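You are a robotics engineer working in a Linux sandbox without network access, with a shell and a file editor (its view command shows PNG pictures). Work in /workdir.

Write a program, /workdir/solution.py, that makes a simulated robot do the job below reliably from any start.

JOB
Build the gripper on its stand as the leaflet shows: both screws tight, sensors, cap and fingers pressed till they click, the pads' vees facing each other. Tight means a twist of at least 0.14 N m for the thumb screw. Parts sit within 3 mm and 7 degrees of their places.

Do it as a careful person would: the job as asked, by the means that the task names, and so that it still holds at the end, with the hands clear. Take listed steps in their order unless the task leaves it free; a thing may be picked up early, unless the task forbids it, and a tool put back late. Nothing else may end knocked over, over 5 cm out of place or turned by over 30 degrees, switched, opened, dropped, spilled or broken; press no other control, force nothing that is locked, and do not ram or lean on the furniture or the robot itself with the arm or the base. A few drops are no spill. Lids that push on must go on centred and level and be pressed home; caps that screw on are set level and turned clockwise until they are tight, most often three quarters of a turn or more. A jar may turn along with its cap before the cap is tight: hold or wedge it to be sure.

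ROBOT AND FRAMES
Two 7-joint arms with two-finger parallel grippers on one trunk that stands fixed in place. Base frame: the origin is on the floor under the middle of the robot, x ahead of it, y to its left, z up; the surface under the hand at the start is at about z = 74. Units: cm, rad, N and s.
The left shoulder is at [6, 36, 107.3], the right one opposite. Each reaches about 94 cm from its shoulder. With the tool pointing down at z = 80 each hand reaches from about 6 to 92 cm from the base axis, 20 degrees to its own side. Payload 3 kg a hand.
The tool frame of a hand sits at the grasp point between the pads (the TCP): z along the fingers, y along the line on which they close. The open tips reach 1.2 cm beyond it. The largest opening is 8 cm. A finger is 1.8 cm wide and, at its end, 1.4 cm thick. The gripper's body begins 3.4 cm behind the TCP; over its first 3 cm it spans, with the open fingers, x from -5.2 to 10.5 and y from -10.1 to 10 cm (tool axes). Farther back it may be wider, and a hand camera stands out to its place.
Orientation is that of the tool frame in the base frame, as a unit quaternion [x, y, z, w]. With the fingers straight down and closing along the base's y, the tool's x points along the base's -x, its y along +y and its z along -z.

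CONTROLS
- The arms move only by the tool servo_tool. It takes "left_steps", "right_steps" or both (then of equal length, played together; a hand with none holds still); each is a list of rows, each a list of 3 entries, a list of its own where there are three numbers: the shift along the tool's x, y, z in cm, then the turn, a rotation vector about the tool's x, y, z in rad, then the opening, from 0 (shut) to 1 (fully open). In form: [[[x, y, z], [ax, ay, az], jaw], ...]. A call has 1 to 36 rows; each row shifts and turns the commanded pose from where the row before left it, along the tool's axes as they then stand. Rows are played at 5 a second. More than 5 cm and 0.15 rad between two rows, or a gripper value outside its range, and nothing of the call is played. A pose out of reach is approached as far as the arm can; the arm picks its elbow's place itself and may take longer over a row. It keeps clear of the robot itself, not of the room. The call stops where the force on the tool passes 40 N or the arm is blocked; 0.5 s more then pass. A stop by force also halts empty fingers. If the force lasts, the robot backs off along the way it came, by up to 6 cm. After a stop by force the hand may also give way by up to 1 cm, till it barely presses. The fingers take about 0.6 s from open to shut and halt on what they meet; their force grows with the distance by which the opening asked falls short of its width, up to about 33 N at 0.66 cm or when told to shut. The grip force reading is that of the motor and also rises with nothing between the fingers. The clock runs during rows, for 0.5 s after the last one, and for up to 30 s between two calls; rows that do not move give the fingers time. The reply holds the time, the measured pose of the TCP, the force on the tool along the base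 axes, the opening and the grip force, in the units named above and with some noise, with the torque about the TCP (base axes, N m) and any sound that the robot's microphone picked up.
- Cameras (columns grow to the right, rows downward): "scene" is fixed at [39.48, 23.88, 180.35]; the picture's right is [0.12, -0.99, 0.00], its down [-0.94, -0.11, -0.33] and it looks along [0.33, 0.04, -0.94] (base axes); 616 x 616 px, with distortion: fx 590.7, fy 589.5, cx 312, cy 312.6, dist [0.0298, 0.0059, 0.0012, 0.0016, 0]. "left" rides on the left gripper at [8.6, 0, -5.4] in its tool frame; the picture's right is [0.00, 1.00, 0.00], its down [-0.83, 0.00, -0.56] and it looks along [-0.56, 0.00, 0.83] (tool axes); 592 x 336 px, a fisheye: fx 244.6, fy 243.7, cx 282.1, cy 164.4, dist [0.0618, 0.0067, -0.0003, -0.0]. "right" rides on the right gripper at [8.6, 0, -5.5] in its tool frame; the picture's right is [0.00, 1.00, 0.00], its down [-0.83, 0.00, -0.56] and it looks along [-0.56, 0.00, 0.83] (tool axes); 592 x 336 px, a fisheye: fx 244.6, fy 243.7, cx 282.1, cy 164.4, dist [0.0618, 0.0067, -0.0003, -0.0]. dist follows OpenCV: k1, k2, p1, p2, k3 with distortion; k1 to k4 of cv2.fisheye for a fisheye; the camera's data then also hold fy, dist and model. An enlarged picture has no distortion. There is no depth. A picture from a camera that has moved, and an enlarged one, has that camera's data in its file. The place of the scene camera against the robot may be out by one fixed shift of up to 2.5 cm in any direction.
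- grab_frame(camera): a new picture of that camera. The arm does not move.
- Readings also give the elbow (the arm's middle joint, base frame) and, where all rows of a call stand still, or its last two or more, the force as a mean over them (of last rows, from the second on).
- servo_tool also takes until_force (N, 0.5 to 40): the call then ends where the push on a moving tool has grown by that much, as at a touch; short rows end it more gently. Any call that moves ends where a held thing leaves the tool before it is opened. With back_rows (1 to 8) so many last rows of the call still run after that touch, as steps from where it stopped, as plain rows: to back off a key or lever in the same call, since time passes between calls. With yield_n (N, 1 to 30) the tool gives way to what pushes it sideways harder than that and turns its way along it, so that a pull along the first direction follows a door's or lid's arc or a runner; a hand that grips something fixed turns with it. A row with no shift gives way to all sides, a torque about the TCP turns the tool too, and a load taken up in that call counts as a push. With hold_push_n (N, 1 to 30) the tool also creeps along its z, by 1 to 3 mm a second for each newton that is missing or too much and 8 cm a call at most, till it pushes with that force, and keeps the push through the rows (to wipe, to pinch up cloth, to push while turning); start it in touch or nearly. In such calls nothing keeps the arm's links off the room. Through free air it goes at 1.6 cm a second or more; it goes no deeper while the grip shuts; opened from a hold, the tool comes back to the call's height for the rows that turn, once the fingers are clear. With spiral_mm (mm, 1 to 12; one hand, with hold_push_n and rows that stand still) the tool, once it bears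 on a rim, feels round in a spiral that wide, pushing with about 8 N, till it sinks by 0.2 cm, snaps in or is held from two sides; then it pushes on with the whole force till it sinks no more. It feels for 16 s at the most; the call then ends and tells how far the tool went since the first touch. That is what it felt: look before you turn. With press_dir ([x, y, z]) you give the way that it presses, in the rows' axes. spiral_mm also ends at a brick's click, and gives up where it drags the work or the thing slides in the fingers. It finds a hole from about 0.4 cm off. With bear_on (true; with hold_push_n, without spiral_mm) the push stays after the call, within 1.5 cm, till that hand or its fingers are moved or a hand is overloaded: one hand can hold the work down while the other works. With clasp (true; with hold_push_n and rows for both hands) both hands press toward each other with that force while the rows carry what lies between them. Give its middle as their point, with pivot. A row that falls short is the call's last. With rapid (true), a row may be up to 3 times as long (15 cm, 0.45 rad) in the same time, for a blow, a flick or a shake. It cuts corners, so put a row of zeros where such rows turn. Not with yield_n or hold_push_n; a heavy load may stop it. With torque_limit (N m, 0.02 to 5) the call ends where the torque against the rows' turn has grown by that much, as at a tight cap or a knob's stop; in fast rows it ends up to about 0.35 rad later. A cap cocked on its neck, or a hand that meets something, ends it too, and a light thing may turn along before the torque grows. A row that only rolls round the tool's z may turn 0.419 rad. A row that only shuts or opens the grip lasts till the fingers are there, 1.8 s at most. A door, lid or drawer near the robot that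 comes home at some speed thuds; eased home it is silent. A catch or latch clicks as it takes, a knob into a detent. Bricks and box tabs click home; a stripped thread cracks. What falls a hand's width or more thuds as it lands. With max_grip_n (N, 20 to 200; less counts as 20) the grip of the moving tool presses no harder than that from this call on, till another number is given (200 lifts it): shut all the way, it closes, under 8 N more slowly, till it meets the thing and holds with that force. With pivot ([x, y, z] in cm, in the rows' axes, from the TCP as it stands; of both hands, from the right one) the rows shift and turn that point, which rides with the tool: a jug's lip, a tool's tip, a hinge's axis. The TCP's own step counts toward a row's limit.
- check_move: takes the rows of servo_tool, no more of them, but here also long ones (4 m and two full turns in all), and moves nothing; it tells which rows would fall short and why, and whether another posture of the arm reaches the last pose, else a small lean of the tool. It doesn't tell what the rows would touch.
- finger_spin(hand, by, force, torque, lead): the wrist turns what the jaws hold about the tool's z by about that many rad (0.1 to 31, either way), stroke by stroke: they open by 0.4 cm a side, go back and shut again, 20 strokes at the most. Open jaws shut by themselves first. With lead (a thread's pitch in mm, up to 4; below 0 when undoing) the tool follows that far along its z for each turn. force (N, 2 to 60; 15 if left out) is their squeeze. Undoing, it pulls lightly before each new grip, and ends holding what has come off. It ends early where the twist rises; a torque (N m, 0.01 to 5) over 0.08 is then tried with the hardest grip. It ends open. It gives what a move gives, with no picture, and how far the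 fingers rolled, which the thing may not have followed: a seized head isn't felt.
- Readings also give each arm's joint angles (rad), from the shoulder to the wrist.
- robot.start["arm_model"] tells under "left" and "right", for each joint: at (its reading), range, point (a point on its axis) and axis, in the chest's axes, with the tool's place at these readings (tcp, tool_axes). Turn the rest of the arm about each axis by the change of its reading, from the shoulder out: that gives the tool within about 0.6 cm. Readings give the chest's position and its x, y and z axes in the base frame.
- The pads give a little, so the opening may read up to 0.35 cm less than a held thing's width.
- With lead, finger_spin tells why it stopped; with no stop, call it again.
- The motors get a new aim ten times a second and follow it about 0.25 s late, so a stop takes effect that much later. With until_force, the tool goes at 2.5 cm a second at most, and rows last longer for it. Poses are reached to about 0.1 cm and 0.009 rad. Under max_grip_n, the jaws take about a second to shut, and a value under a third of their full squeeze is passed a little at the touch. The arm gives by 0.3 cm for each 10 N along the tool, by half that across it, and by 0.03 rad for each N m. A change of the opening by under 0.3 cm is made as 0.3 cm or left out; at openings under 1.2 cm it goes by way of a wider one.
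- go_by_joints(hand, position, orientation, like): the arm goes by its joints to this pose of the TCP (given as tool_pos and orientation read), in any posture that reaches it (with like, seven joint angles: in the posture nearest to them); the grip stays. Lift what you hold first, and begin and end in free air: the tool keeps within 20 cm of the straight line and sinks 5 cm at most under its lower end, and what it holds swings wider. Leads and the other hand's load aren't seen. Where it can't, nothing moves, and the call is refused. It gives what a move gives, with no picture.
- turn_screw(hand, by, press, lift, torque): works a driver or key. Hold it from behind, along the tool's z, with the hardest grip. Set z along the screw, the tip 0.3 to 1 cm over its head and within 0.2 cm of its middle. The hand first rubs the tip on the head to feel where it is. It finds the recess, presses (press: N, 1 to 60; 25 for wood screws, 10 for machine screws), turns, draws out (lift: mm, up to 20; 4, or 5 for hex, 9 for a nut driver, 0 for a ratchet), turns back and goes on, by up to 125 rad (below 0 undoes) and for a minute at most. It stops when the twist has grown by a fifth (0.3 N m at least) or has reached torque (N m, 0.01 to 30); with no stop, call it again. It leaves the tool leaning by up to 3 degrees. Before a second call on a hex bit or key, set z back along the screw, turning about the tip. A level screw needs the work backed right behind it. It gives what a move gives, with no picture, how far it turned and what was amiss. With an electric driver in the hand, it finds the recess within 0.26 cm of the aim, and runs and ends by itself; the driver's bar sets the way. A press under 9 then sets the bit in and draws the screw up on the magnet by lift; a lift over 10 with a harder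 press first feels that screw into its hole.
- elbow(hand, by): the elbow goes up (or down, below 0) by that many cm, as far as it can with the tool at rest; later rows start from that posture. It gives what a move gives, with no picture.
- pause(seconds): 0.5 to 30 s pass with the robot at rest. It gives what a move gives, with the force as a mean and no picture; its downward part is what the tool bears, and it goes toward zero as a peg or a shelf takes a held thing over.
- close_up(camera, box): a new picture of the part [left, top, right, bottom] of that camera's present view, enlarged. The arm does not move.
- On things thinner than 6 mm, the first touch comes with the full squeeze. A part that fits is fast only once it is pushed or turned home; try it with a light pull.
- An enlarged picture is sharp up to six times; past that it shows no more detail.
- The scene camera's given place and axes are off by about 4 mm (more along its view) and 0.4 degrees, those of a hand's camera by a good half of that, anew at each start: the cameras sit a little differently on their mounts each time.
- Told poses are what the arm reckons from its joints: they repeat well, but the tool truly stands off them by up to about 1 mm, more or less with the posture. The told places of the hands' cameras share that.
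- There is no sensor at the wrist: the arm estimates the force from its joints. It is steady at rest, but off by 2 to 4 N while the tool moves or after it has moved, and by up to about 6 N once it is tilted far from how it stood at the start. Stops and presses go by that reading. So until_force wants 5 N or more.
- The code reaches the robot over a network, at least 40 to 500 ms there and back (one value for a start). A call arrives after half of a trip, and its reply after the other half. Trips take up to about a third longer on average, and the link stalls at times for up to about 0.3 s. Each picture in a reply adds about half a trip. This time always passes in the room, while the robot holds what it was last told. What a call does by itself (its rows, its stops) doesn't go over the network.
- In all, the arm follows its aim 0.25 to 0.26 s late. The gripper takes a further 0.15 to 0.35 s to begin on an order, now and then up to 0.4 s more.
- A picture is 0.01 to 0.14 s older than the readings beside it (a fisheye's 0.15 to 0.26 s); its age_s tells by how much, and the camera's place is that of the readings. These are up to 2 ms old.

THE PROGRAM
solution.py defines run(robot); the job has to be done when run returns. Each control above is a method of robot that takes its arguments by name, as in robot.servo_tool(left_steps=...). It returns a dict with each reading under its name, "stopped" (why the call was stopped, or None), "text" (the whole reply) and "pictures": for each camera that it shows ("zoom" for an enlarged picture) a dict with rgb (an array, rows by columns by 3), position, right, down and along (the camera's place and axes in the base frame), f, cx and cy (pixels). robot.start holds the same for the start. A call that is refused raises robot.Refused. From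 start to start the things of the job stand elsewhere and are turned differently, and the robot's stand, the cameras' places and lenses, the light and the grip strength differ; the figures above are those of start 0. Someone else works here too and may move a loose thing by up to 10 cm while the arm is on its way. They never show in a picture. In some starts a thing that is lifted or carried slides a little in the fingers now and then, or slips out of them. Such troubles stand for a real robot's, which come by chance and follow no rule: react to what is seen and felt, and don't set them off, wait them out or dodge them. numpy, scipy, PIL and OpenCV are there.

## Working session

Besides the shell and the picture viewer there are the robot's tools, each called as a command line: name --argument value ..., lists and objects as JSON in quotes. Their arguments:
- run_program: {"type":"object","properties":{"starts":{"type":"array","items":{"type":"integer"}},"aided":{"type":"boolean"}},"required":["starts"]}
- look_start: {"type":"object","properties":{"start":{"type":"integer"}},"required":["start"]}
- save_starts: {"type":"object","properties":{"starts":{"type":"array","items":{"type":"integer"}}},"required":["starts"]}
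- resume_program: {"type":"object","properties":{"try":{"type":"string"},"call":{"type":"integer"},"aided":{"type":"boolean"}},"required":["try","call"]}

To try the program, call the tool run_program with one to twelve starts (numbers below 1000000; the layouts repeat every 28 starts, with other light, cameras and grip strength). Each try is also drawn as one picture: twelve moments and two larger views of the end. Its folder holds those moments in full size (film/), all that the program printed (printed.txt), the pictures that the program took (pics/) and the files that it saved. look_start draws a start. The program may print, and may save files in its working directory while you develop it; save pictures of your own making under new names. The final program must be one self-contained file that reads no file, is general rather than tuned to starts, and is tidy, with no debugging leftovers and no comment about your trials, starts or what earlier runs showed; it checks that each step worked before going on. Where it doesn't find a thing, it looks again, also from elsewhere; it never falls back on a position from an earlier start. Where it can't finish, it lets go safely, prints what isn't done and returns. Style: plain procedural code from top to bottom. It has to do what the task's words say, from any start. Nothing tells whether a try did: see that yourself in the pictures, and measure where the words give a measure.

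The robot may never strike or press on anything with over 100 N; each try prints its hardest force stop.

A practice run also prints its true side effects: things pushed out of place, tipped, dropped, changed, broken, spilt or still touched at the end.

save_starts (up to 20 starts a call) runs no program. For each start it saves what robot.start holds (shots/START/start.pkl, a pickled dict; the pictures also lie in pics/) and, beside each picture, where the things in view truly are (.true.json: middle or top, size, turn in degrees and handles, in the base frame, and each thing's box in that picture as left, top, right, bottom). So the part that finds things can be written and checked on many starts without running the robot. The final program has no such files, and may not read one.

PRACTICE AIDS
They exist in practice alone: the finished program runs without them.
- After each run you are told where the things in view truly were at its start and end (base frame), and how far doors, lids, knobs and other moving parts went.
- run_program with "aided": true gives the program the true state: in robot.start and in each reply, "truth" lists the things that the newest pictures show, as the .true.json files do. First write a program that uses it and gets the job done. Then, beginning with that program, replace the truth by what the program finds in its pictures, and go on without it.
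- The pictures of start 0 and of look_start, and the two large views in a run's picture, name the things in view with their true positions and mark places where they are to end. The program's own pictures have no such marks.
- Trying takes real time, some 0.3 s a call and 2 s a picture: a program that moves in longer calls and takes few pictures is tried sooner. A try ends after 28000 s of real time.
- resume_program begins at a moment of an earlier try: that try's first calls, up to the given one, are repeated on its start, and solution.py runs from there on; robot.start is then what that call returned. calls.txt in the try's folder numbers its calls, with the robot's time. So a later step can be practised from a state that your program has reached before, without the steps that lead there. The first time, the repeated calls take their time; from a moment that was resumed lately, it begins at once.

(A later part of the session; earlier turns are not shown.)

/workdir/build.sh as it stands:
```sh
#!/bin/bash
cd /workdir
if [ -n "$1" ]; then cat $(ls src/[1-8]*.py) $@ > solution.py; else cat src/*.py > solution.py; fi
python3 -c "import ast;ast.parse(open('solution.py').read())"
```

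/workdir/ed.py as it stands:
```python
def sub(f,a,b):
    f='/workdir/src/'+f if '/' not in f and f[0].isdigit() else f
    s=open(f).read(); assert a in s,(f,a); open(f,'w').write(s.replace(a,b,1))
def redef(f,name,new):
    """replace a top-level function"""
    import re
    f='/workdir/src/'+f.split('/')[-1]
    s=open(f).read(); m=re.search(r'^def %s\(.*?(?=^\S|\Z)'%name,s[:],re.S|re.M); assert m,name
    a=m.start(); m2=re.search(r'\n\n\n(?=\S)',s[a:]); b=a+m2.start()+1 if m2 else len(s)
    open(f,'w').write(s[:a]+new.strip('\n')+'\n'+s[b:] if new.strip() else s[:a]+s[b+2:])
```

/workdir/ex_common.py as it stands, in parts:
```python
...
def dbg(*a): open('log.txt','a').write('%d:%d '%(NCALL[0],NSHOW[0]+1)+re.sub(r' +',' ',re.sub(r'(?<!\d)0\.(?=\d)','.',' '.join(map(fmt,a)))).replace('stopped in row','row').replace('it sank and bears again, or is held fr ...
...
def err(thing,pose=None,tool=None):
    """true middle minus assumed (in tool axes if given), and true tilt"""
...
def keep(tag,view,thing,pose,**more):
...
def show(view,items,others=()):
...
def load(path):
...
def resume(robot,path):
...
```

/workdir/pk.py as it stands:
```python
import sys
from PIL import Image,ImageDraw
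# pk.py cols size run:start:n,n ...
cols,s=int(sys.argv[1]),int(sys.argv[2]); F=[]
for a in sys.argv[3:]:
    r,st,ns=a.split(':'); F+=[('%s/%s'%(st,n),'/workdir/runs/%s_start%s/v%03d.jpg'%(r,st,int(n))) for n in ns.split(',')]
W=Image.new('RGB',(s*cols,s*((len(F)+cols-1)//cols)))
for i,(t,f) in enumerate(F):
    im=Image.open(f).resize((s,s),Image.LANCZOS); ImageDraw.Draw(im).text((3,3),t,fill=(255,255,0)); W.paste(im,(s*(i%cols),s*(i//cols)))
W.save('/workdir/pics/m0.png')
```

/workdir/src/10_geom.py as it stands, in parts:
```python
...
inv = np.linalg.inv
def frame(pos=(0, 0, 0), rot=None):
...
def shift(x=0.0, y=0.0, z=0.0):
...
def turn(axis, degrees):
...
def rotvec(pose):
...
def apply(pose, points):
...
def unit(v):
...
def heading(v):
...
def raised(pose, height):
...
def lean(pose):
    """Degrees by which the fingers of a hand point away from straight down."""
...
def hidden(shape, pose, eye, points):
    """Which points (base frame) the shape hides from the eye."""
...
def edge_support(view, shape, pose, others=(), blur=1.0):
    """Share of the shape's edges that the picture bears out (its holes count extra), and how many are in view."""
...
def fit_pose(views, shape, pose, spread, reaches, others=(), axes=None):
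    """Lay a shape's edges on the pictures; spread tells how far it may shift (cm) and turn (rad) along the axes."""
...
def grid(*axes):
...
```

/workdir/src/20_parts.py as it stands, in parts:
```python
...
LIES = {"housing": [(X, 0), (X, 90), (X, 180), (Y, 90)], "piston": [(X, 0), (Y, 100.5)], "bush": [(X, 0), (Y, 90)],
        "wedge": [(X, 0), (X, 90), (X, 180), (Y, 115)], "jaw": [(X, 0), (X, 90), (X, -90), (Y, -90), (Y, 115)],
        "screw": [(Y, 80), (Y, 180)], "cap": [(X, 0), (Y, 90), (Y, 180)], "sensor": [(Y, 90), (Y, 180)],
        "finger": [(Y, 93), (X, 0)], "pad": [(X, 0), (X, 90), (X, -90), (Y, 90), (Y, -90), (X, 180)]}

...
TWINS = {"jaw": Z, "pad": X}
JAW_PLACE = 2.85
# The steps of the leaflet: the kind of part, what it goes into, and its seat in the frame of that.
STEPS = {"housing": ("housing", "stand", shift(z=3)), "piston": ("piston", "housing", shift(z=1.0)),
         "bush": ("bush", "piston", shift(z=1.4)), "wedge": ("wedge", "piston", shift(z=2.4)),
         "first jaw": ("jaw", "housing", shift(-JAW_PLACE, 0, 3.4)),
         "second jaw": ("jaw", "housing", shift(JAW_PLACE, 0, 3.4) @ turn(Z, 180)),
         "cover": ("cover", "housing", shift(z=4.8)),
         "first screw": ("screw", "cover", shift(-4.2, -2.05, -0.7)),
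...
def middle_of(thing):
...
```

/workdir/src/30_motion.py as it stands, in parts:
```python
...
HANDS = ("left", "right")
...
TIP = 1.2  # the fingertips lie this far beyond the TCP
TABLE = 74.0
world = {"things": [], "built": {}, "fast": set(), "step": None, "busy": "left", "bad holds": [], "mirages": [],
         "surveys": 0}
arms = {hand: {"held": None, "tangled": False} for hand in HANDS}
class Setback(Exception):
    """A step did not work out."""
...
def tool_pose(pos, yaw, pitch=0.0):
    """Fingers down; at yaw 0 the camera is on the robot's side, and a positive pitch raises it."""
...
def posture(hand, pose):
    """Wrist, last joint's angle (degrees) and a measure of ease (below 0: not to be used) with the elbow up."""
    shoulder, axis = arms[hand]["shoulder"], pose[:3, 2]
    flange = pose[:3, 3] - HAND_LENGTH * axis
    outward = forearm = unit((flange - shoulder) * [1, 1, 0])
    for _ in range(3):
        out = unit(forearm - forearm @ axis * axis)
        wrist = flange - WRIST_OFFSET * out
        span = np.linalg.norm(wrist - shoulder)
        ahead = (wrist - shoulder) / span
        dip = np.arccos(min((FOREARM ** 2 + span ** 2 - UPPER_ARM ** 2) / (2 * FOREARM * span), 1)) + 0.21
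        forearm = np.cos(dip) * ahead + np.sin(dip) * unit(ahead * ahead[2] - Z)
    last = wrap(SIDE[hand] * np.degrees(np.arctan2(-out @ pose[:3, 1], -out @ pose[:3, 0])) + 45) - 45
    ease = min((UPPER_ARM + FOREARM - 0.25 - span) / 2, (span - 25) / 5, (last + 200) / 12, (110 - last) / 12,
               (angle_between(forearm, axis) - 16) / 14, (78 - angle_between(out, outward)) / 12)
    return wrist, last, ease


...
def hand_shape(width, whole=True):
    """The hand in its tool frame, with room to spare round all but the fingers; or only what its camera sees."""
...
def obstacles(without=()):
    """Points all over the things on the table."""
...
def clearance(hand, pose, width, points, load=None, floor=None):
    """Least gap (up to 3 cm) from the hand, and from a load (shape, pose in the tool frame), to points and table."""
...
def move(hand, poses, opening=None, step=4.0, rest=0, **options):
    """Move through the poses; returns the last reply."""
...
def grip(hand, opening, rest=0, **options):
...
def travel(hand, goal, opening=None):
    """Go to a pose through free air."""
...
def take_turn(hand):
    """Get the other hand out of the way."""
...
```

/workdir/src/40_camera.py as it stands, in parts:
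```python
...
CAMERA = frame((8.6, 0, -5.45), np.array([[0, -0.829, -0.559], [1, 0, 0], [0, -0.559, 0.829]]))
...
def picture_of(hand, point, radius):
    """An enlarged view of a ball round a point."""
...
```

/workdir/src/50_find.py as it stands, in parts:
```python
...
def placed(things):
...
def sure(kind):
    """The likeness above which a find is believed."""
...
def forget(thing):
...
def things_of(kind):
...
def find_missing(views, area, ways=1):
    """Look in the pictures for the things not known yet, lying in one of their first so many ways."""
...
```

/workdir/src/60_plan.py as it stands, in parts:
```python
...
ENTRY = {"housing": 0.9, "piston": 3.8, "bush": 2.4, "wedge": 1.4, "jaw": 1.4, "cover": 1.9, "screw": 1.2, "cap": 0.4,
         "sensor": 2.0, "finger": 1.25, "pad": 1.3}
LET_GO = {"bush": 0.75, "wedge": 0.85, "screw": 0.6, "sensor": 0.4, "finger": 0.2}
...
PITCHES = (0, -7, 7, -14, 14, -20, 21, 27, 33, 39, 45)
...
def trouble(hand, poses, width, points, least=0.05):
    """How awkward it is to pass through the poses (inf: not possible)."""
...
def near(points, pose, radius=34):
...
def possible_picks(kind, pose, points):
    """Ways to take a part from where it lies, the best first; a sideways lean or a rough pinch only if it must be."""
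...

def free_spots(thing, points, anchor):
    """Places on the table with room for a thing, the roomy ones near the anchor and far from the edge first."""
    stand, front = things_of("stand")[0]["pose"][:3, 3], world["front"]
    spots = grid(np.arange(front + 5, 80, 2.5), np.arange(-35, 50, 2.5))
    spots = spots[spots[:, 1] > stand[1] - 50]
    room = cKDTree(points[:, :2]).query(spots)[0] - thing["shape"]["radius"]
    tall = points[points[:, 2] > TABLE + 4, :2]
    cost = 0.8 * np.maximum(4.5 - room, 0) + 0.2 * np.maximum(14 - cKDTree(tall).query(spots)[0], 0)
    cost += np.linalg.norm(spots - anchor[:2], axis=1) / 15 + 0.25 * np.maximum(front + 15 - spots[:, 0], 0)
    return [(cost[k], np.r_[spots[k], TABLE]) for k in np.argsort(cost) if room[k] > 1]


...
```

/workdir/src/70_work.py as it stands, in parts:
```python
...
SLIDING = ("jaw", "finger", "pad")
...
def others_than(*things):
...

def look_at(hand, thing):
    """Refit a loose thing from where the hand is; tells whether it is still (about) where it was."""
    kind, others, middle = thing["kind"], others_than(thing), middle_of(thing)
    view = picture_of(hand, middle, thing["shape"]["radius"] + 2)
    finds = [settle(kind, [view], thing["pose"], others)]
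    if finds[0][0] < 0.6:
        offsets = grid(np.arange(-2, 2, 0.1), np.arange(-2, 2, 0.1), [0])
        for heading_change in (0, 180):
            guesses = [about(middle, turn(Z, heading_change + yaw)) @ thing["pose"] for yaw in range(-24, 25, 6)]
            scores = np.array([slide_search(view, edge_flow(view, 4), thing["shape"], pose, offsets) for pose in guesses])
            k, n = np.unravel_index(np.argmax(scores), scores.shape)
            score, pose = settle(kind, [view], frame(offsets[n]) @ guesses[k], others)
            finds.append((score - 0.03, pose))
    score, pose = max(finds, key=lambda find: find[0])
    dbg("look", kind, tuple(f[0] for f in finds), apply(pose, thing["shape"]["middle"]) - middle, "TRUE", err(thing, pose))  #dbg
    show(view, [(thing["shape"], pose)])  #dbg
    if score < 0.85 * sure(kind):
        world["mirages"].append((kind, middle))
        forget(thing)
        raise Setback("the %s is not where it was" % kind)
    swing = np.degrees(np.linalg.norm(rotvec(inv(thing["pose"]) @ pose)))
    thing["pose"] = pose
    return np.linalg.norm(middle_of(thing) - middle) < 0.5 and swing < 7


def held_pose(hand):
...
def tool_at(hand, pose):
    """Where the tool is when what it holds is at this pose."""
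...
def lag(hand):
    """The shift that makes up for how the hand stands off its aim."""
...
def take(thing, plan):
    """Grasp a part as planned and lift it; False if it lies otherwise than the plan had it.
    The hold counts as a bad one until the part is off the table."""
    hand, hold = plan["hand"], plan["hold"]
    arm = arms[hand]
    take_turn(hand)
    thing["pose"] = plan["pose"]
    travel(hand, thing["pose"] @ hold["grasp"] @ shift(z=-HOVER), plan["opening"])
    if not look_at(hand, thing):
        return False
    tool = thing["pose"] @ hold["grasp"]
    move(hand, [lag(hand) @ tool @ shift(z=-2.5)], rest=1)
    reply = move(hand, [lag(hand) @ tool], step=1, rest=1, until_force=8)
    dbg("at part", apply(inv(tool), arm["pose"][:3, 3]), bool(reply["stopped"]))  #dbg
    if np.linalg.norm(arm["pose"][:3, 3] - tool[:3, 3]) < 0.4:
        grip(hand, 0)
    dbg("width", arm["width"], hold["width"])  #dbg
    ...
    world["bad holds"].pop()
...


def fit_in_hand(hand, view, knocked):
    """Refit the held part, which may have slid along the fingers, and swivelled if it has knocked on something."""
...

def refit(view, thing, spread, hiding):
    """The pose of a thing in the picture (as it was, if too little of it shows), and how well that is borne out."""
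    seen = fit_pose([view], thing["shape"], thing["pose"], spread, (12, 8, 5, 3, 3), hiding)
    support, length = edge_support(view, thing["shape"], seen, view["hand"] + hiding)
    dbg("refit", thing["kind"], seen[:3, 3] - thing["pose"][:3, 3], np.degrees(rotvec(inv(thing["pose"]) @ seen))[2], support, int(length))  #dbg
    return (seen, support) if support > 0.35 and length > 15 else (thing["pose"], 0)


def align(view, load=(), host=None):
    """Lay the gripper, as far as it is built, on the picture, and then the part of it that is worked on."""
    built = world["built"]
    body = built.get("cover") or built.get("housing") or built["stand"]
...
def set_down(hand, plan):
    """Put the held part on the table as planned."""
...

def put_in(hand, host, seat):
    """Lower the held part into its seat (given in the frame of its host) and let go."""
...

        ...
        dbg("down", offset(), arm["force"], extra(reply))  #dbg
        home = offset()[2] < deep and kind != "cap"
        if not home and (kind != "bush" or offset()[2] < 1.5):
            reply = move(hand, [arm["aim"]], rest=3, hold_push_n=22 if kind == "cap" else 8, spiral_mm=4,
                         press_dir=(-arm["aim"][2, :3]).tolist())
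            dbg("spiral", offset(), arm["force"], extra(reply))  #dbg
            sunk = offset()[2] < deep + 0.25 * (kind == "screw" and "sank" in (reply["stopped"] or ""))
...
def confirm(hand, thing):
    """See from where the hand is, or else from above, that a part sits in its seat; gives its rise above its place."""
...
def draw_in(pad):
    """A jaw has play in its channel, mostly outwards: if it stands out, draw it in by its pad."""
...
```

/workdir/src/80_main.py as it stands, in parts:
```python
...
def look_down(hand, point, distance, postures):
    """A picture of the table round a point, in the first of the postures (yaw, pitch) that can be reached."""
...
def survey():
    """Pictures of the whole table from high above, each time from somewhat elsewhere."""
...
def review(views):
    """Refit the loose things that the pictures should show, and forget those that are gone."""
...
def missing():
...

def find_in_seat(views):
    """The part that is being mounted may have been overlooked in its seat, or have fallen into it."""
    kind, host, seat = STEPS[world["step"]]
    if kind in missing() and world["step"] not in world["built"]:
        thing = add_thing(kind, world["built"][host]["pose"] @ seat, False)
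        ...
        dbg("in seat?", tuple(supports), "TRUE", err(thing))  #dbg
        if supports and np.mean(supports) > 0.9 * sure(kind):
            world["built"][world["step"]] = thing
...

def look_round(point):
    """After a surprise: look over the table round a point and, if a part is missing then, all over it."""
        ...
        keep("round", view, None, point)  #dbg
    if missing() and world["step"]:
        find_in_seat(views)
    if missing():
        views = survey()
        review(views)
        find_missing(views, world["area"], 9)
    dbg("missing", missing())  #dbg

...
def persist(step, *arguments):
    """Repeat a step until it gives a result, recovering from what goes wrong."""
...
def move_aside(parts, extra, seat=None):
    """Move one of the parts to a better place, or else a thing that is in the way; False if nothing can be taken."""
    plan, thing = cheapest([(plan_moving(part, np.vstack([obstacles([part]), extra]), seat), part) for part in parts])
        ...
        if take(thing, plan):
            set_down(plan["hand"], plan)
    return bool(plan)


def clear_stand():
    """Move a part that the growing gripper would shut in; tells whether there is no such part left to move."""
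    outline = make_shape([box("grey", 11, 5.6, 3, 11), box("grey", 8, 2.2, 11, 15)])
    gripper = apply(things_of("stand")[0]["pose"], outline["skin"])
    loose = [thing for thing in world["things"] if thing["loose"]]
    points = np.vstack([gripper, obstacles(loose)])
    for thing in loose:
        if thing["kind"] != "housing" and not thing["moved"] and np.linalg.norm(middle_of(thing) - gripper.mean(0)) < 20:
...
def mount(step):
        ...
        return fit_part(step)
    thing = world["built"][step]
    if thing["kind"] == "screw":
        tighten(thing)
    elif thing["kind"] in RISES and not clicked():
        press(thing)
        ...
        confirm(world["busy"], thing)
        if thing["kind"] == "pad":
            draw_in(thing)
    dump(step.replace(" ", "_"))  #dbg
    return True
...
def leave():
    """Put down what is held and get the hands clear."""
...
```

```bash
cd /workdir && cat > t.py <<'E'
import sys; sys.path.insert(0,'/workdir')
from ed import *
P,M,L,W,A='src/20_parts.py','src/30_motion.py','src/60_plan.py','src/70_work.py','src/80_main.py'
sub(P,'''        "wedge": [(X, 0), (X, 90), (X, 180), (Y, 115)], "jaw": [(X, 0), (X, 90), (X, -90), (Y, -90), (Y, 115)],
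''','''        "wedge": [(X, 0), (X, 90), (X, 180), (Y, 115)],
        "jaw": [(X, 0), (X, 90), (X, -90), (Y, -90), (Y, 65), (Y, 123), (Y, -126)],
''')
sub(P,'JAW_PLACE = 2.85','JAW_PLACE = 2.82')
sub(M,'''"bad holds": [], "mirages": [],
         "surveys": 0}''','''"bad holds": [], "bad spots": [],
         "mirages": [], "surveys": 0}''')
redef(L,'free_spots','''def crowding(thing, points, spots):
    """How badly each spot (x, y) suits a thing, being near others, near the edge or far out; and the room it leaves."""
    room = cKDTree(points[:, :2]).query(spots)[0] - thing["shape"]["radius"]
    tall = points[points[:, 2] > TABLE + 4, :2]
    cost = 0.8 * np.maximum(4.5 - room, 0) + 0.2 * np.maximum(14 - cKDTree(tall).query(spots)[0], 0)
    cost += 0.25 * np.maximum(world["front"] + 15 - spots[:, 0], 0) + 0.4 * np.maximum(spots[:, 0] - 80, 0)
    return cost + sum(3 * (np.linalg.norm(spots - bad, axis=1) < 8) for bad in world["bad spots"]), room


def free_spots(thing, points, anchor):
    """Places on the table with room for a thing, the roomy ones near the anchor first."""
    spots = grid(np.arange(world["front"] + 5, 80, 2.5), np.arange(-35, 50, 2.5))
    spots = spots[spots[:, 1] > things_of("stand")[0]["pose"][1, 3] - 50]
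    cost, room = crowding(thing, points, spots)
    cost += np.linalg.norm(spots - anchor[:2], axis=1) / 15
    return [(cost[k], np.r_[spots[k], TABLE]) for k in np.argsort(cost) if room[k] > 1]
''')
open(L,'a').write('''

def pushing_poses(thing, way, length, points):
    """Hands, with the pose from which their closed fingertips can push a thing that far along a way; the best first."""
    skin, options = apply(thing["pose"], thing["shape"]["skin"]), []
    for yaw, pitch in grid(range(0, 360, 45), PITCHES[::2]):
        pose = tool_pose(middle_of(thing), heading(way) + yaw, pitch)
        pose = raised(pose, TABLE + 0.15 - apply(pose, grid([-0.8, 0.8], [0], [TIP]))[:, 2].min())
        for _ in range(40):
            if clearance("left", pose, 0, skin, floor=TABLE - 3) < 0.3:
                pose = frame(-0.3 * way) @ pose
        stroke = [frame(step * way) @ pose for step in np.linspace(0, length + 0.5, 2 + length // 3)]
        for hand in HANDS:
            cost = trouble(hand, stroke + [raised(stroke[0], 3), raised(stroke[-1], 3)], 0, points)
            if cost < np.inf:
                options.append((cost + abs(pitch) / 20 + (yaw % 90 > 0), hand, pose))
    return sorted(options, key=lambda option: option[0])


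def plan_pushing(thing, points):
    """Hand, first pose and stroke of a push that gets a thing out of a tight or far place; None if there is none."""
    skin, middle, tree = apply(thing["pose"], thing["shape"]["skin"]), middle_of(thing), cKDTree(points)
    gap, strokes = min(tree.query(skin)[0].min() - 0.1, 0.8), [(X, 0)]
    for way in [turn(Z, bearing)[:3, 0] for bearing in range(0, 360, 15)]:
        free = next((step for step in range(1, 16) if tree.query(skin + step * way)[0].min() < gap), 16)
        strokes += [(way, length) for length in (2, 5, 9, 14) if length < free]
    costs = crowding(thing, points, np.array([(middle + length * way)[:2] for way, length in strokes]))[0]
    for k in np.argsort(costs + [length / 12 for _, length in strokes]):
        options = pushing_poses(thing, *strokes[k], near(points, frame(middle), 45)) if costs[k] < costs[0] - 0.3 else []
        if options:
            return options[0][1], options[0][2], (strokes[k][1] + 0.5) * strokes[k][0]
''')
sub(W,'''    reply = move(hand, [lag(hand) @ tool], step=1, rest=1, until_force=8)
    dbg("at part", apply(inv(tool), arm["pose"][:3, 3]), bool(reply["stopped"]))  #dbg
    if np.linalg.norm(arm["pose"][:3, 3] - tool[:3, 3]) < 0.4:
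''','''    for _ in range(3):
        touched = move(hand, [lag(hand) @ tool], step=1, rest=1, until_force=8)["stopped"]
        short = np.linalg.norm(arm["pose"][:3, 3] - tool[:3, 3])
        dbg("at part", apply(inv(tool), arm["pose"][:3, 3]), bool(touched))  #dbg
        if touched or short < 0.15:
            break
    if short < 0.4:
''')
redef(W,'refit','''def refit(view, thing, spread, hiding):
    """The pose of a thing in the picture (as it was, if too little of it shows), and how well that is borne out."""
    finds = [(0, thing["pose"], 0)]
    for slide in (0, -0.3, 0.3) if thing["kind"] in SLIDING else (0,):
        seen = fit_pose([view], thing["shape"], frame(slide * channel()) @ thing["pose"], spread, (12, 8, 5, 3, 3), hiding)
        support, length = edge_support(view, thing["shape"], seen, view["hand"] + hiding)
        dbg("refit", thing["kind"], seen[:3, 3] - thing["pose"][:3, 3], np.degrees(rotvec(inv(thing["pose"]) @ seen))[2], support, int(length))  #dbg
        if support > 0.35 and length > 15:
            finds.append((support - abs(slide) * (0.1 + 10 / length), seen, support))
    return max(finds, key=lambda find: find[0])[1:]
''')
sub(W,'''def look_at(hand, thing):''','''def channel():
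    """The direction in which the jaws slide."""
    return world["built"]["stand"]["pose"][:3, 0]


def look_at(hand, thing):''')
redef(W,'sight','''def sighting_pose(hand, over, mouth, points):
    """A hand that holds a part from the side hides the mouth of the seat: where near there it does so least."""
    arm, options = arms[hand], []
    shape, ahead = arm["held"]["shape"], unit(over[:3, 2] * [1, 1, 0])
    marks = apply(mouth, grid([-0.6, 0, 0.6], [-0.6, 0, 0.6], [0]))
    for offset in grid((0, 2.2), (0, -1.6, 1.6), (0, 1)):
        pose = frame(offset @ [ahead, over[:3, 1], Z]) @ over
        eye, hiding = (pose @ CAMERA)[:3, 3], [(hand_shape(round(arm["width"], 1), False), pose), (shape, pose @ arm["in_hand"])]
        cost = np.any([hidden(*other, eye, marks) for other in hiding], 0).mean() + 0.05 * np.linalg.norm(offset)
        cost += 2 * max(0.7 - clearance(hand, pose, arm["width"], points, (shape, arm["in_hand"])), 0)
        options.append((cost + 2 * (posture(hand, pose)[2] < 0), pose))
    dbg("sighting", min(options, key=lambda option: option[0])[0], apply(inv(over), min(options, key=lambda option: option[0])[1][:3, 3]))  #dbg
    return min(options, key=lambda option: option[0])[1]


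def sight(hand, host, seat, knocked):
    """Hold the part over its seat, or beside it, and refit both it and its host."""
    arm = arms[hand]
    thing = arm["held"]
    kind, mouth = thing["kind"], raised(host["pose"] @ seat, ENTRY[thing["kind"]])
    over = tool_at(hand, raised(mouth, 1.2))
    points, sideways = near(obstacles([thing]), over), lean(over) > 45
    travel(hand, sighting_pose(hand, over, mouth, points) if sideways else over)
    view = picture_of(hand, held_pose(hand)[:3, 3] - Z, 7.5 if sideways else max(thing["shape"]["radius"] + 2, 5))
    fit_in_hand(hand, view, knocked)
    thing["pose"] = held_pose(hand)
    align(view, [thing], host)
    show(view, [(thing["shape"], held_pose(hand)), (host["shape"], host["pose"])], others_than(host, thing))  #dbg
    way = [tool_at(hand, raised(host["pose"] @ seat, rise)) for rise in (LET_GO.get(kind, 0) + 0.2, ENTRY[kind] + 1.2)]
    if trouble(hand, way, arm["width"], points, -0.1) == np.inf:
        raise Setback("the %s sits too badly in the fingers" % kind)
    if sideways or knocked:
        move(hand, [raised(way[1], max(arm["aim"][2, 3] - way[1][2, 3], 0)), way[1]], rest=1)
''')
sub(W,'''    arm = arms[hand]
    travel(hand, tool_at(hand, raised(plan["goal"], 1.5)))
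''','''    arm = arms[hand]
    world["bad spots"].append(plan["goal"][:2, 3])
    travel(hand, tool_at(hand, raised(plan["goal"], 1.5)))
    world["bad spots"].pop()
''')
sub(W,'''def put_in(hand, host, seat):''','''def push(thing, hand, start, stroke):
    """Slide a thing along the table with the closed fingertips; it then has to be found anew."""
    take_turn(hand)
    travel(hand, raised(start, 3), 0)
    if not move(hand, [lag(hand) @ start], step=0.5, rest=1, until_force=8)["stopped"]:
        move(hand, [frame(stroke) @ arms[hand]["aim"]], step=0.5, until_force=14)
    dbg("pushed", arms[hand]["pose"][:3, 3] - start[:3, 3], stroke, arms[hand]["force"])  #dbg
    back = frame(-0.5 * unit(stroke)) @ arms[hand]["aim"]
    move(hand, [back, raised(back, 3)], step=1)
    forget(thing)


def put_in(hand, host, seat):''')
sub(W,'''        home = offset()[2] < deep and kind != "cap"
        if not home and (kind != "bush" or offset()[2] < 1.5):
            reply = move(hand, [arm["aim"]], rest=3, hold_push_n=22 if kind == "cap" else 8, spiral_mm=4,
                         press_dir=(-arm["aim"][2, :3]).tolist())
''','''        down = (-arm["aim"][2, :3]).tolist()
        if kind == "finger" and offset()[2] > deep:
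            move(hand, [arm["aim"]], rest=6, hold_push_n=8, press_dir=down)
            dbg("pushing", offset(), arm["force"])  #dbg
        home = offset()[2] < deep and kind != "cap"
        if not home and (kind != "bush" or offset()[2] < 1.5):
            reply = move(hand, [arm["aim"]], rest=3, hold_push_n=22 if kind == "cap" else 8, spiral_mm=4, press_dir=down)
''')
redef(W,'draw_in','''def centre(finger):
    """A jaw has play in its channel: if it has slid, shut the hand on its finger at the place where that belongs."""
    def belongs():
        along = (finger["pose"] - world["built"]["cover"]["pose"])[:3, 3] @ channel()
        return frame((np.sign(along) * JAW_PLACE - along) * channel()) @ finger["pose"]

    picks = [pick for pick in possible_picks("finger", belongs(), obstacles([finger]))
             if abs((pick["pose"] @ pick["hold"]["grasp"])[:3, 1] @ channel()) > 0.95]
    for pick in picks[:1] * 2:
        hand, opening, grasp = pick["hand"], pick["opening"], inv(belongs()) @ pick["pose"] @ pick["hold"]["grasp"]
        take_turn(hand)
        travel(hand, raised(belongs() @ grasp, 4), opening)
        confirm(hand, finger)
        dbg("centre", (finger["pose"] - belongs())[:3, 3], "TRUE", err(finger), err(world["built"]["cover"]))  #dbg
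        if np.linalg.norm((finger["pose"] - belongs())[:3, 3]) < 0.1:
            return
        travel(hand, raised(belongs() @ grasp, 4), opening)
        if not move(hand, [lag(hand) @ belongs() @ grasp], step=1, rest=1, until_force=8)["stopped"]:
            grip(hand, 0, rest=2)
            dbg("centred", arms[hand]["force"], arms[hand]["width"])  #dbg
            grip(hand, opening, rest=2)
            finger["pose"] = belongs()
        move(hand, [raised(arms[hand]["aim"], 4)], step=1.5)
''')
sub(W,'''    picks = [pick for pick in possible_picks("finger", belongs(), obstacles([finger]))
             if abs((pick["pose"] @ pick["hold"]["grasp"])[:3, 1] @ channel()) > 0.95]
    for pick in picks[:1] * 2:
        hand, opening, grasp = pick["hand"], pick["opening"], inv(belongs()) @ pick["pose"] @ pick["hold"]["grasp"]
''','''    picks = [(pick["hand"], pick["opening"], inv(belongs()) @ pick["pose"] @ pick["hold"]["grasp"])
             for pick in possible_picks("finger", belongs(), obstacles([finger]))
             if abs((pick["pose"] @ pick["hold"]["grasp"])[:3, 1] @ channel()) > 0.95]
    for hand, opening, grasp in picks[:1] * 2:
''')
sub(A,'''    thing = world["built"][step]
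    if thing["kind"] == "screw":''','''    thing = world["built"][step]
    if thing["kind"] == "finger":
        centre(thing)
    if thing["kind"] == "screw":''')
sub(A,'''        if thing["kind"] == "pad":
            draw_in(thing)
''','')
sub(A,'def find_in_seat(views):','def find_in_seat(views, share):')
sub(A,'''    kind, host, seat = STEPS[world["step"]]
    if kind in missing() and world["step"] not in world["built"]:''','''    kind, host, seat = STEPS.get(world["step"], (None,) * 3)
    if kind in missing() and world["step"] not in world["built"]:''')
sub(A,'np.mean(supports) > 0.9 * sure(kind)','np.mean(supports) > share * sure(kind)')
sub(A,'''    if missing() and world["step"]:
        find_in_seat(views)
    if missing():
        views = survey()
        review(views)
        find_missing(views, world["area"], 9)
''','''    find_in_seat(views, 0.9)
    if missing():
        wide_views = survey()
        review(wide_views)
        find_missing(wide_views, world["area"], 9)
        find_in_seat(views, 0.6)
''')
sub(A,'''    """Move one of the parts to a better place, or else a thing that is in the way; False if nothing can be taken."""''',
'''    """Move one of the parts to a better place, or else a thing that is in the way; False if nothing can be moved."""''')
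sub(A,'''            set_down(plan["hand"], plan)
    return bool(plan)
''','''            set_down(plan["hand"], plan)
        return True
    for part in parts:
        plan = plan_pushing(part, np.vstack([obstacles([part]), extra]))
        if plan:
            dbg(">> pushing the", part["kind"], plan[0], plan[1][:3, 3], lean(plan[1]), plan[2])  #dbg
            push(part, *plan)
            look_round(middle_of(part) + plan[2])
            return True
    return False
''')
E
python3 t.py && ./build.sh ex_common.py && cat > t.py <<'E'
exec(open('off.py').read())
for path,pose in (('runs/028_start19/state_132_second_jaw.pkl',shift(81.4,24.3,74)@turn(Z,113)),('runs/028_start26/state_166_second_jaw.pkl',shift(88.6,45.5,74)@turn(Z,-90))):
    load(path); c=things_of('cover')[0]; c['pose']=pose
    for i in range(4):
        t=time.time(); p=possible_picks('cover',c['pose'],obstacles([c])); print('picks',len(p),p and p[0]['cost'],time.time()-t)
        if p: break
        t=time.time(); plan=plan_pushing(c,obstacles([c])); print(time.time()-t, plan and (plan[0],plan[1][:3,3],lean(plan[1]),plan[1][:3,0],plan[2]))
        if not plan: break
        c['pose']=frame(plan[2])@c['pose']
load('runs/028_start17/'+sorted(f for f in __import__('os').listdir('runs/028_start17') if 'second_finger' in f)[0])
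for s in ('first finger','second finger'):
    f=world['built'][s]; t=time.time(); P=[p for p in possible_picks('finger',f['pose'],obstacles([f])) if abs((p['pose']@p['hold']['grasp'])[1,1])>.95]; print(s,time.time()-t,[(p['hand'],round(p['cost'],2),p['hold']['name'],p['opening']) for p in P[:3]])
E
python3 t.py
```

```text
picks 0 [] 0.5099711418151855
0.7767248153686523 ('left', array([81.4 , 16.2 , 75.44]), np.float64(6.9999999999999725), array([ 0.99, -0.  ,  0.12]), array([ 0. , 14.5,  0. ]))
picks 50 0.0 0.26172494888305664
picks 0 [] 0.3378734588623047
2.9286577701568604 ('left', array([90.62, 37.97, 75.56]), np.float64(20.999999999999982), array([0.9 , 0.24, 0.36]), array([-3.75, 14.01,  0.  ]))
picks 0 [] 0.32771801948547363
0.8987627029418945 ('left', array([89.  , 57.11, 75.56]), np.float64(20.999999999999982), array([0.9 , 0.24, 0.36]), array([-4.76,  2.75,  0.  ]))
picks 46 0.24107239758824406 0.1740100383758545
first finger 0.40980052947998047 [('left', np.float64(0.23), ('finger', 0, 3.8, 'y', 0, 0), np.float64(3.217777777777778)), ('left', np.float64(0.23), ('finger', 0, 3.8, 'y', 0, 0), np.float64(3.217777777777778)), ('left', np.float64(0.26), ('finger', 0, 3.8, 'y', 0, 7), np.float64(3.2522222222222226))]
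second finger 0.3531827926635742 [('left', np.float64(0.22), ('finger', 0, 3.8, 'y', 0, 0), np.float64(3.217777777777778)), ('left', np.float64(0.22), ('finger', 0, 3.8, 'y', 0, 0), np.float64(3.217777777777778)), ('left', np.float64(0.27), ('finger', 0, 3.8, 'y', 0, 7), np.float64(3.2522222222222226))]
```

```bash
cd /workdir && cat > t.py <<'E'
import sys; sys.path.insert(0,'/workdir')
from ed import *
A='src/80_main.py'
redef(A,'look_round','''def close_views(point):
    hand = min(HANDS, key=lambda hand: np.linalg.norm(arms[hand]["shoulder"] - point) - 10 * (hand == world["busy"]))
    return (look_down(hand, point, 32, [(135, 22), (90, 22), (45, 22), (0, 10)])
            + look_down(hand, point, 28, [(45, 5), (0, 5), (90, 5)]))


def look_round(point):
    """After a surprise: look over the table round a point and, if a part is missing then, all over it."""
    views = close_views(point)
    review(views)
    find_missing(views, (point[:2] - 16, point[:2] + 16), 9)
    for view in views:  #dbg
        show(view, placed(world["things"]))  #dbg
        keep("round", view, None, point)  #dbg
    find_in_seat(views, 0.9)
    if missing():
        views = survey()
        review(views)
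        find_missing(views, world["area"], 9)
    if missing():
        find_in_seat(close_views(middle_of(world["built"]["stand"])), 0.6)
    dbg("missing", missing())  #dbg
''')
E
python3 t.py; cat > ex.py <<'E'

def run(robot):
    p=np.array(robot.start['left_tool_pos'])
    if p[1]<30: resume(robot,'/workdir/runs/028_start19/state_132_second_jaw.pkl')
    else: resume(robot,'/workdir/runs/028_start26/state_166_second_jaw.pkl')
    for h,a in arms.items(): a.update(aim=a['pose'],opening=a['width'])
    world['busy']='left'; forget(things_of('cover')[0]); world['step']='cover'
    look_round(p)
    for step in ['cover']:
        world['step']=step; persist(mount,step)
    leave()
E
./build.sh ex_common.py ex.py
```

```text
(no output)
```

resume_program --try "028_start19" --call 145 --aided true

```text
start 19: the program ran to its end; ended at 482 s after 48 calls; force stops 0; side effects: none; picture: runs/029_start19/film.png
truly, at the start (base frame, cm): gripper housing middle [73.4, 35.7, 76.4], turned -95.0 degrees; steel piston middle [81.2, 46.3, 75.8], turned -128.0 degrees; brass bush middle [66.1, 44.2, 74.5], turned 92.0 degrees; red wedge middle [73.0, 45.7, 74.6], turned 180.0 degrees; base jaw middle [56.2, -15.4, 75.6], turned 14.0 degrees; orange vee pad middle [83.5, 6.1, 74.9], turned -71.0 degrees; base jaw middle [80.9, 21.8, 75.6], turned -92.0 degrees; orange vee pad middle [77.2, -2.8, 74.9], turned -7.0 degrees; cover plate middle [80.5, 57.1, 74.2], turned -88.0 degrees; blue finger middle [74.3, -16.5, 74.9], turned -168.0 degrees; blue finger middle [80.8, 14.9, 74.9], turned -166.0 degrees; thumb screw middle [56.4, 7.5, 74.8], turned -69.0 degrees; yellow sensor middle [74.0, 6.9, 74.6], turned -21.0 degrees; thumb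 screw middle [54.4, -2.6, 74.7], turned 150.0 degrees; yellow sensor middle [60.7, -0.8, 74.6], turned -38.0 degrees; grease cap middle [66.7, -16.0, 77.0], turned -90.0 degrees
truly, at the end (base frame, cm): gripper housing middle [72.0, 20.0, 79.4], turned 90.0 degrees; steel piston middle [72.0, 20.0, 79.8], turned 37.0 degrees; brass bush middle [72.0, 20.0, 79.9], turned -103.0 degrees; red wedge middle [72.0, 19.9, 81.0], turned 92.0 degrees; base jaw middle [72.0, 17.1, 82.0], turned -90.0 degrees; orange vee pad middle [83.5, 6.1, 74.9], turned -71.0 degrees; base jaw middle [71.9, 22.9, 82.0], turned 90.0 degrees; orange vee pad middle [77.2, -2.8, 74.9], turned -7.0 degrees; cover plate middle [71.9, 20.1, 82.0], turned -90.0 degrees; blue finger middle [74.3, -16.5, 74.9], turned -168.0 degrees; blue finger middle [74.5, -9.9, 74.9], turned 151.0 degrees; thumb screw middle [56.4, 7.5, 74.8], turned -69.0 degrees; yellow sensor middle [74.0, 6.9, 74.6], turned -21.0 degrees; thumb screw middle [54.4, -2.6, 74.7], turned 150.0 degrees; yellow sensor middle [60.7, -0.8, 74.6], turned -38.0 degrees; grease cap middle [66.7, -16.0, 77.0], turned -90.0 degrees
Setback: the cover slipped out of the fingers
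```

resume_program --try "028_start26" --call 175 --aided true

```text
start 26: the program ran to its end; ended at 527 s after 44 calls; force stops 0; side effects: none; picture: runs/030_start26/film.png
truly, at the start (base frame, cm): gripper housing middle [72.9, 35.8, 76.4], turned 11.0 degrees; steel piston middle [64.9, 45.9, 75.8], turned -122.0 degrees; brass bush middle [77.8, 26.0, 74.5], turned 114.0 degrees; red wedge middle [85.8, 28.1, 74.6], turned -78.0 degrees; base jaw middle [88.7, 18.0, 75.6], turned 12.0 degrees; orange vee pad middle [62.4, -20.4, 74.9], turned 118.0 degrees; base jaw middle [64.1, -6.1, 75.6], turned -122.0 degrees; orange vee pad middle [81.9, -17.0, 74.9], turned 74.0 degrees; cover plate middle [85.7, 45.5, 74.2], turned -90.0 degrees; blue finger middle [68.8, 21.5, 74.9], turned -87.0 degrees; blue finger middle [63.4, 4.7, 74.9], turned 48.0 degrees; thumb screw middle [70.3, 10.4, 74.8], turned -118.0 degrees; yellow sensor middle [61.2, 18.9, 74.6], turned 38.0 degrees; thumb screw middle [86.3, -2.9, 74.8], turned 53.0 degrees; yellow sensor middle [71.4, -25.5, 75.0], turned -76.0 degrees; grease cap middle [71.7, -21.0, 77.0], turned -90.0 degrees
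truly, at the end (base frame, cm): gripper housing middle [77.0, 15.0, 79.4], turned -91.0 degrees; steel piston middle [77.0, 15.0, 79.8], turned 45.0 degrees; brass bush middle [77.0, 15.0, 79.9], turned 25.0 degrees; red wedge middle [77.0, 15.0, 81.0], turned 90.0 degrees; base jaw middle [77.1, 17.9, 82.0], turned 89.0 degrees; orange vee pad middle [62.4, -20.4, 74.9], turned 118.0 degrees; base jaw middle [76.9, 12.0, 82.0], turned -91.0 degrees; orange vee pad middle [81.9, -17.0, 74.9], turned 74.0 degrees; cover plate middle [77.0, 14.9, 82.0], turned -91.0 degrees; blue finger middle [68.8, 21.5, 74.9], turned -87.0 degrees; blue finger middle [63.4, 4.7, 74.9], turned 48.0 degrees; thumb screw middle [79.8, -27.5, 74.8], turned 130.0 degrees; yellow sensor middle [61.2, 18.9, 74.6], turned 38.0 degrees; thumb screw middle [86.3, -2.9, 74.8], turned 53.0 degrees; yellow sensor middle [71.4, -25.5, 75.0], turned -76.0 degrees; grease cap middle [71.7, -21.0, 77.0], turned -90.0 degrees
Setback: the fingers did not get hold of the cover
```

```bash
cd /workdir && cat runs/029_start19/log.txt runs/030_start26/log.txt | cut -c1-190; python3 pk.py 5 360 029:19:1,3,5,6,7 030:26:1,3,5,7,9
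```

```text
136:3 missing []
136:3 >> pushing the cover left [75.73 29.79 75.59] 33.00 [ 1.77 -1.77 0. ]
139:3 pushed [ 1.75 -1.84 .11] [ 1.77 -1.77 0. ] [-3.8 .7 1.7]
145:5 missing []
145:5 >> pushing the cover left [82.3 15.01 75.44] 7.00 [ 0. 14.5 0. ]
148:5 pushed [ .07 14.54 .09] [ 0. 14.5 0. ] [-.7 -1.2 -2.3]
153:7 missing []
153:7 >> cover left (cover 0 .30 y 0 0)
155:7 look cover (.88) [ .16 .12 -.09] TRUE ([-.03 -.09 .03] 0)
157:8 at part [ .04 -.04 -.04] False
158:8 width 5.58 5.60
160:8 ** servo_tool [] row 5 (left hand): the held thing left the tool; the commanded pose is now the measured one
160:8 !! SETBACK the cover slipped out of the fingers [84.57 36.45 83.79]
166:10 missing []
166:10 >> cover left (cover 2 .30 y 0 0)
168:10 look cover (.88) [ .14 .13 -.15] TRUE ([-.09 -.11 .06] 0)
170:11 at part [-.01 -.01 -.05] False
171:11 width 5.58 5.60
174:11 in hand [-.02 -.04 -0. ] ray 0 -.14 (.64 .64) TRUE ([ .15 .02 -.13] 0)
174:11 refit housing [-.13 .03 0. ] .09 .81 86
175:12 entry [ .03 -.03 2.3 ]
176:12 down [ 0. .02 -.05] [ .1 -1.3 1.2] []
179:12 refit cover [-.06 .15 -.02] .08 1.07 223
179:12 refit cover [ 0. -0. -.02] .07 1.08 226
179:12 confirm cover 1.03 0 [ 0. -0. -0.] TRUE ([ .08 .02 -.01] 0)
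170:3 missing []
170:3 >> pushing the cover left [90.65 37.96 75.56] 21.00 [-3.75 14.01 0. ]
173:3 pushed [-3.75 13.93 -.03] [-3.75 14.01 0. ] [ .3 -.1 1. ]
176:4 missing []
176:4 >> moving the cover left (cover -4 .30 y 0 0) [79.6 35. ]
178:4 look cover (.94) [ .07 -.03 -0. ] TRUE ([-.01 .07 .09] 0)
180:5 at part [ .04 -.01 -.26] True
181:5 width .00 5.60
181:5 !! SETBACK the fingers did not get hold of the cover [82.47 61.82 75.7 ]
185:5 gone cover .31
185:6 missing []
185:6 >> pushing the cover left [90.1 56. 75.56] 45.00 [-8.23 4.75 0. ]
189:6 pushed [-8.17 4.84 .1 ] [-8.23 4.75 0. ] [2.9 1.4 3.4]
195:8 missing []
195:8 >> cover left (cover 2 .30 y 0 0)
197:8 look cover (1.06) [-.08 .01 -.02] TRUE ([ .09 -.02 .04] 0)
199:9 at part [-.03 .03 -.04] False
200:9 width 5.58 5.60
204:9 in hand [ .03 -.06 -.05] ray 0 -.07 (.65 .65) TRUE ([ .03 -.06 -.11] 0)
204:9 refit housing [-.01 -.01 -0. ] .15 .79 84
205:10 entry [.02 .07 2.35]
206:10 down [ .03 -.06 0. ] [-.1 1.1 3.3] []
209:10 refit cover [-0. -.08 -.01] -.48 1.04 232
209:10 refit cover [-0. -.01 -.01] -.04 1.04 233
209:10 confirm cover .99 0 [ 0. -.01 -0. ] TRUE ([.05 .04 .01] 0)
```

View /workdir/pics/m0.png

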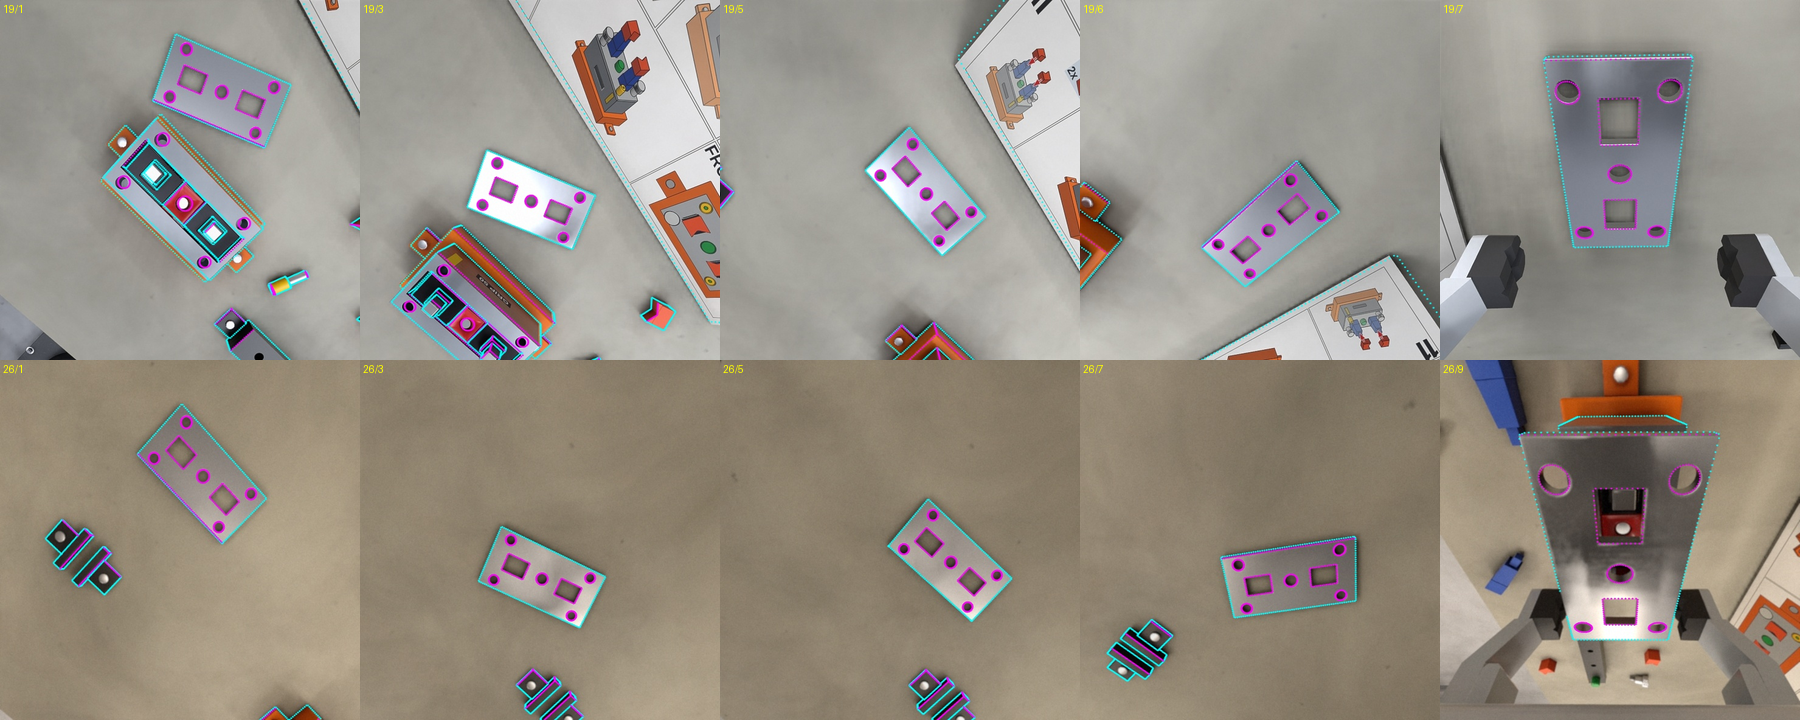

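```bash
cd /workdir && cat > t.py <<'E'
exec(open('off.py').read())
load('runs/028_start26/state_166_second_jaw.pkl'); c=things_of('cover')[0]
for name,p in (('028',c['pose']),):
    for pk in possible_picks('cover',p,obstacles([c]))[:6]:
        T=pk['pose']@pk['hold']['grasp']; w,l,e=posture(pk['hand'],T); print(pk['hand'],pk['hold']['name'],T[:3,3],T[:3,0],'span',np.linalg.norm(w-arms['left']['shoulder']),round(l),round(e,2),round(pk['cost'],2))
for yaw in range(0,360,15):
    T=tool_pose([82.47,61.82,75.4],yaw); w,l,e=posture('left',T); print(yaw,round(np.linalg.norm(w-arms['left']['shoulder']),2),round(l),round(e,2),end=' | ')
E
python3 t.py; ls runs/030_start26/ runs/030_start26/pics | head -40; python3 - <<'E'
import json,glob
for f in sorted(glob.glob('/workdir/runs/030_start26/pics/*.json'))[:0]: print(f)
E
```

```text
left ('cover', 0, 0.3, 'y', 0, 0) [85.59 45.42 75.44] [-0.01 -1.    0.02] span 70.49549884218975 82 0.6 1.97
left ('cover', 0, 0.3, 'y', 0, 0) [85.59 45.42 75.44] [ 0.01  1.   -0.02] span 70.49549884218975 -98 0.6 1.97
left ('cover', -2, 0.3, 'y', 0, 0) [85.58 43.42 75.44] [-0.01 -1.    0.02] span 70.26674669515812 83 0.71 2.25
left ('cover', 2, 0.3, 'y', 0, 0) [85.58 43.42 75.44] [ 0.01  1.   -0.02] span 70.26674669515812 -97 0.71 2.25
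left ('cover', -2, 0.3, 'y', 0, 0) [85.6  47.42 75.44] [ 0.01  1.   -0.02] span 70.77369474434339 -100 0.46 2.51
left ('cover', 2, 0.3, 'y', 0, 0) [85.6  47.42 75.44] [-0.01 -1.    0.02] span 70.77369474434339 80 0.46 2.51
0 72.73 -19 -0.52 | 15 72.73 -4 -0.52 | 30 72.73 11 -0.52 | 45 72.73 26 -0.52 | 60 72.73 41 -0.52 | 75 72.73 56 -0.52 | 90 72.73 71 -0.52 | 105 72.73 86 -0.52 | 120 72.73 101 -0.52 | 135 72.73 116 -0.53 | 150 72.73 131 -1.78 | 165 72.73 -214 -1.14 | 180 72.73 -199 -0.52 | 195 72.73 -184 -0.52 | 210 72.73 -169 -0.52 | 225 72.73 -154 -0.52 | 240 72.73 -139 -0.52 | 255 72.73 -124 -0.52 | 270 72.73 -109 -0.52 | 285 72.73 -94 -0.52 | 300 72.73 -79 -0.52 | 315 72.73 -64 -0.52 | 330 72.73 -49 -0.52 | 345 72.73 -34 -0.52 | runs/030_start26/:
calls.txt
film
film.png
k_hand_204_8.pkl
k_round_170_1.pkl
k_round_170_2.pkl
k_round_176_3.pkl
k_round_185_5.pkl
k_round_195_6.pkl
k_round_195_7.pkl
k_seat_209_9.pkl
log.txt
pics
printed.txt
solution.py
state_209_cover.pkl
v001.jpg
v002.jpg
v003.jpg
v004.jpg
v005.jpg
v006.jpg
v007.jpg
v008.jpg
v009.jpg
v010.jpg

runs/030_start26/pics:
209_zoom.json
209_zoom.png
211_zoom.json
211_zoom.png
213_zoom.json
213_zoom.png
220_zoom.json
220_zoom.png
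222_zoom.json
222_zoom.png
230_zoom.json
```

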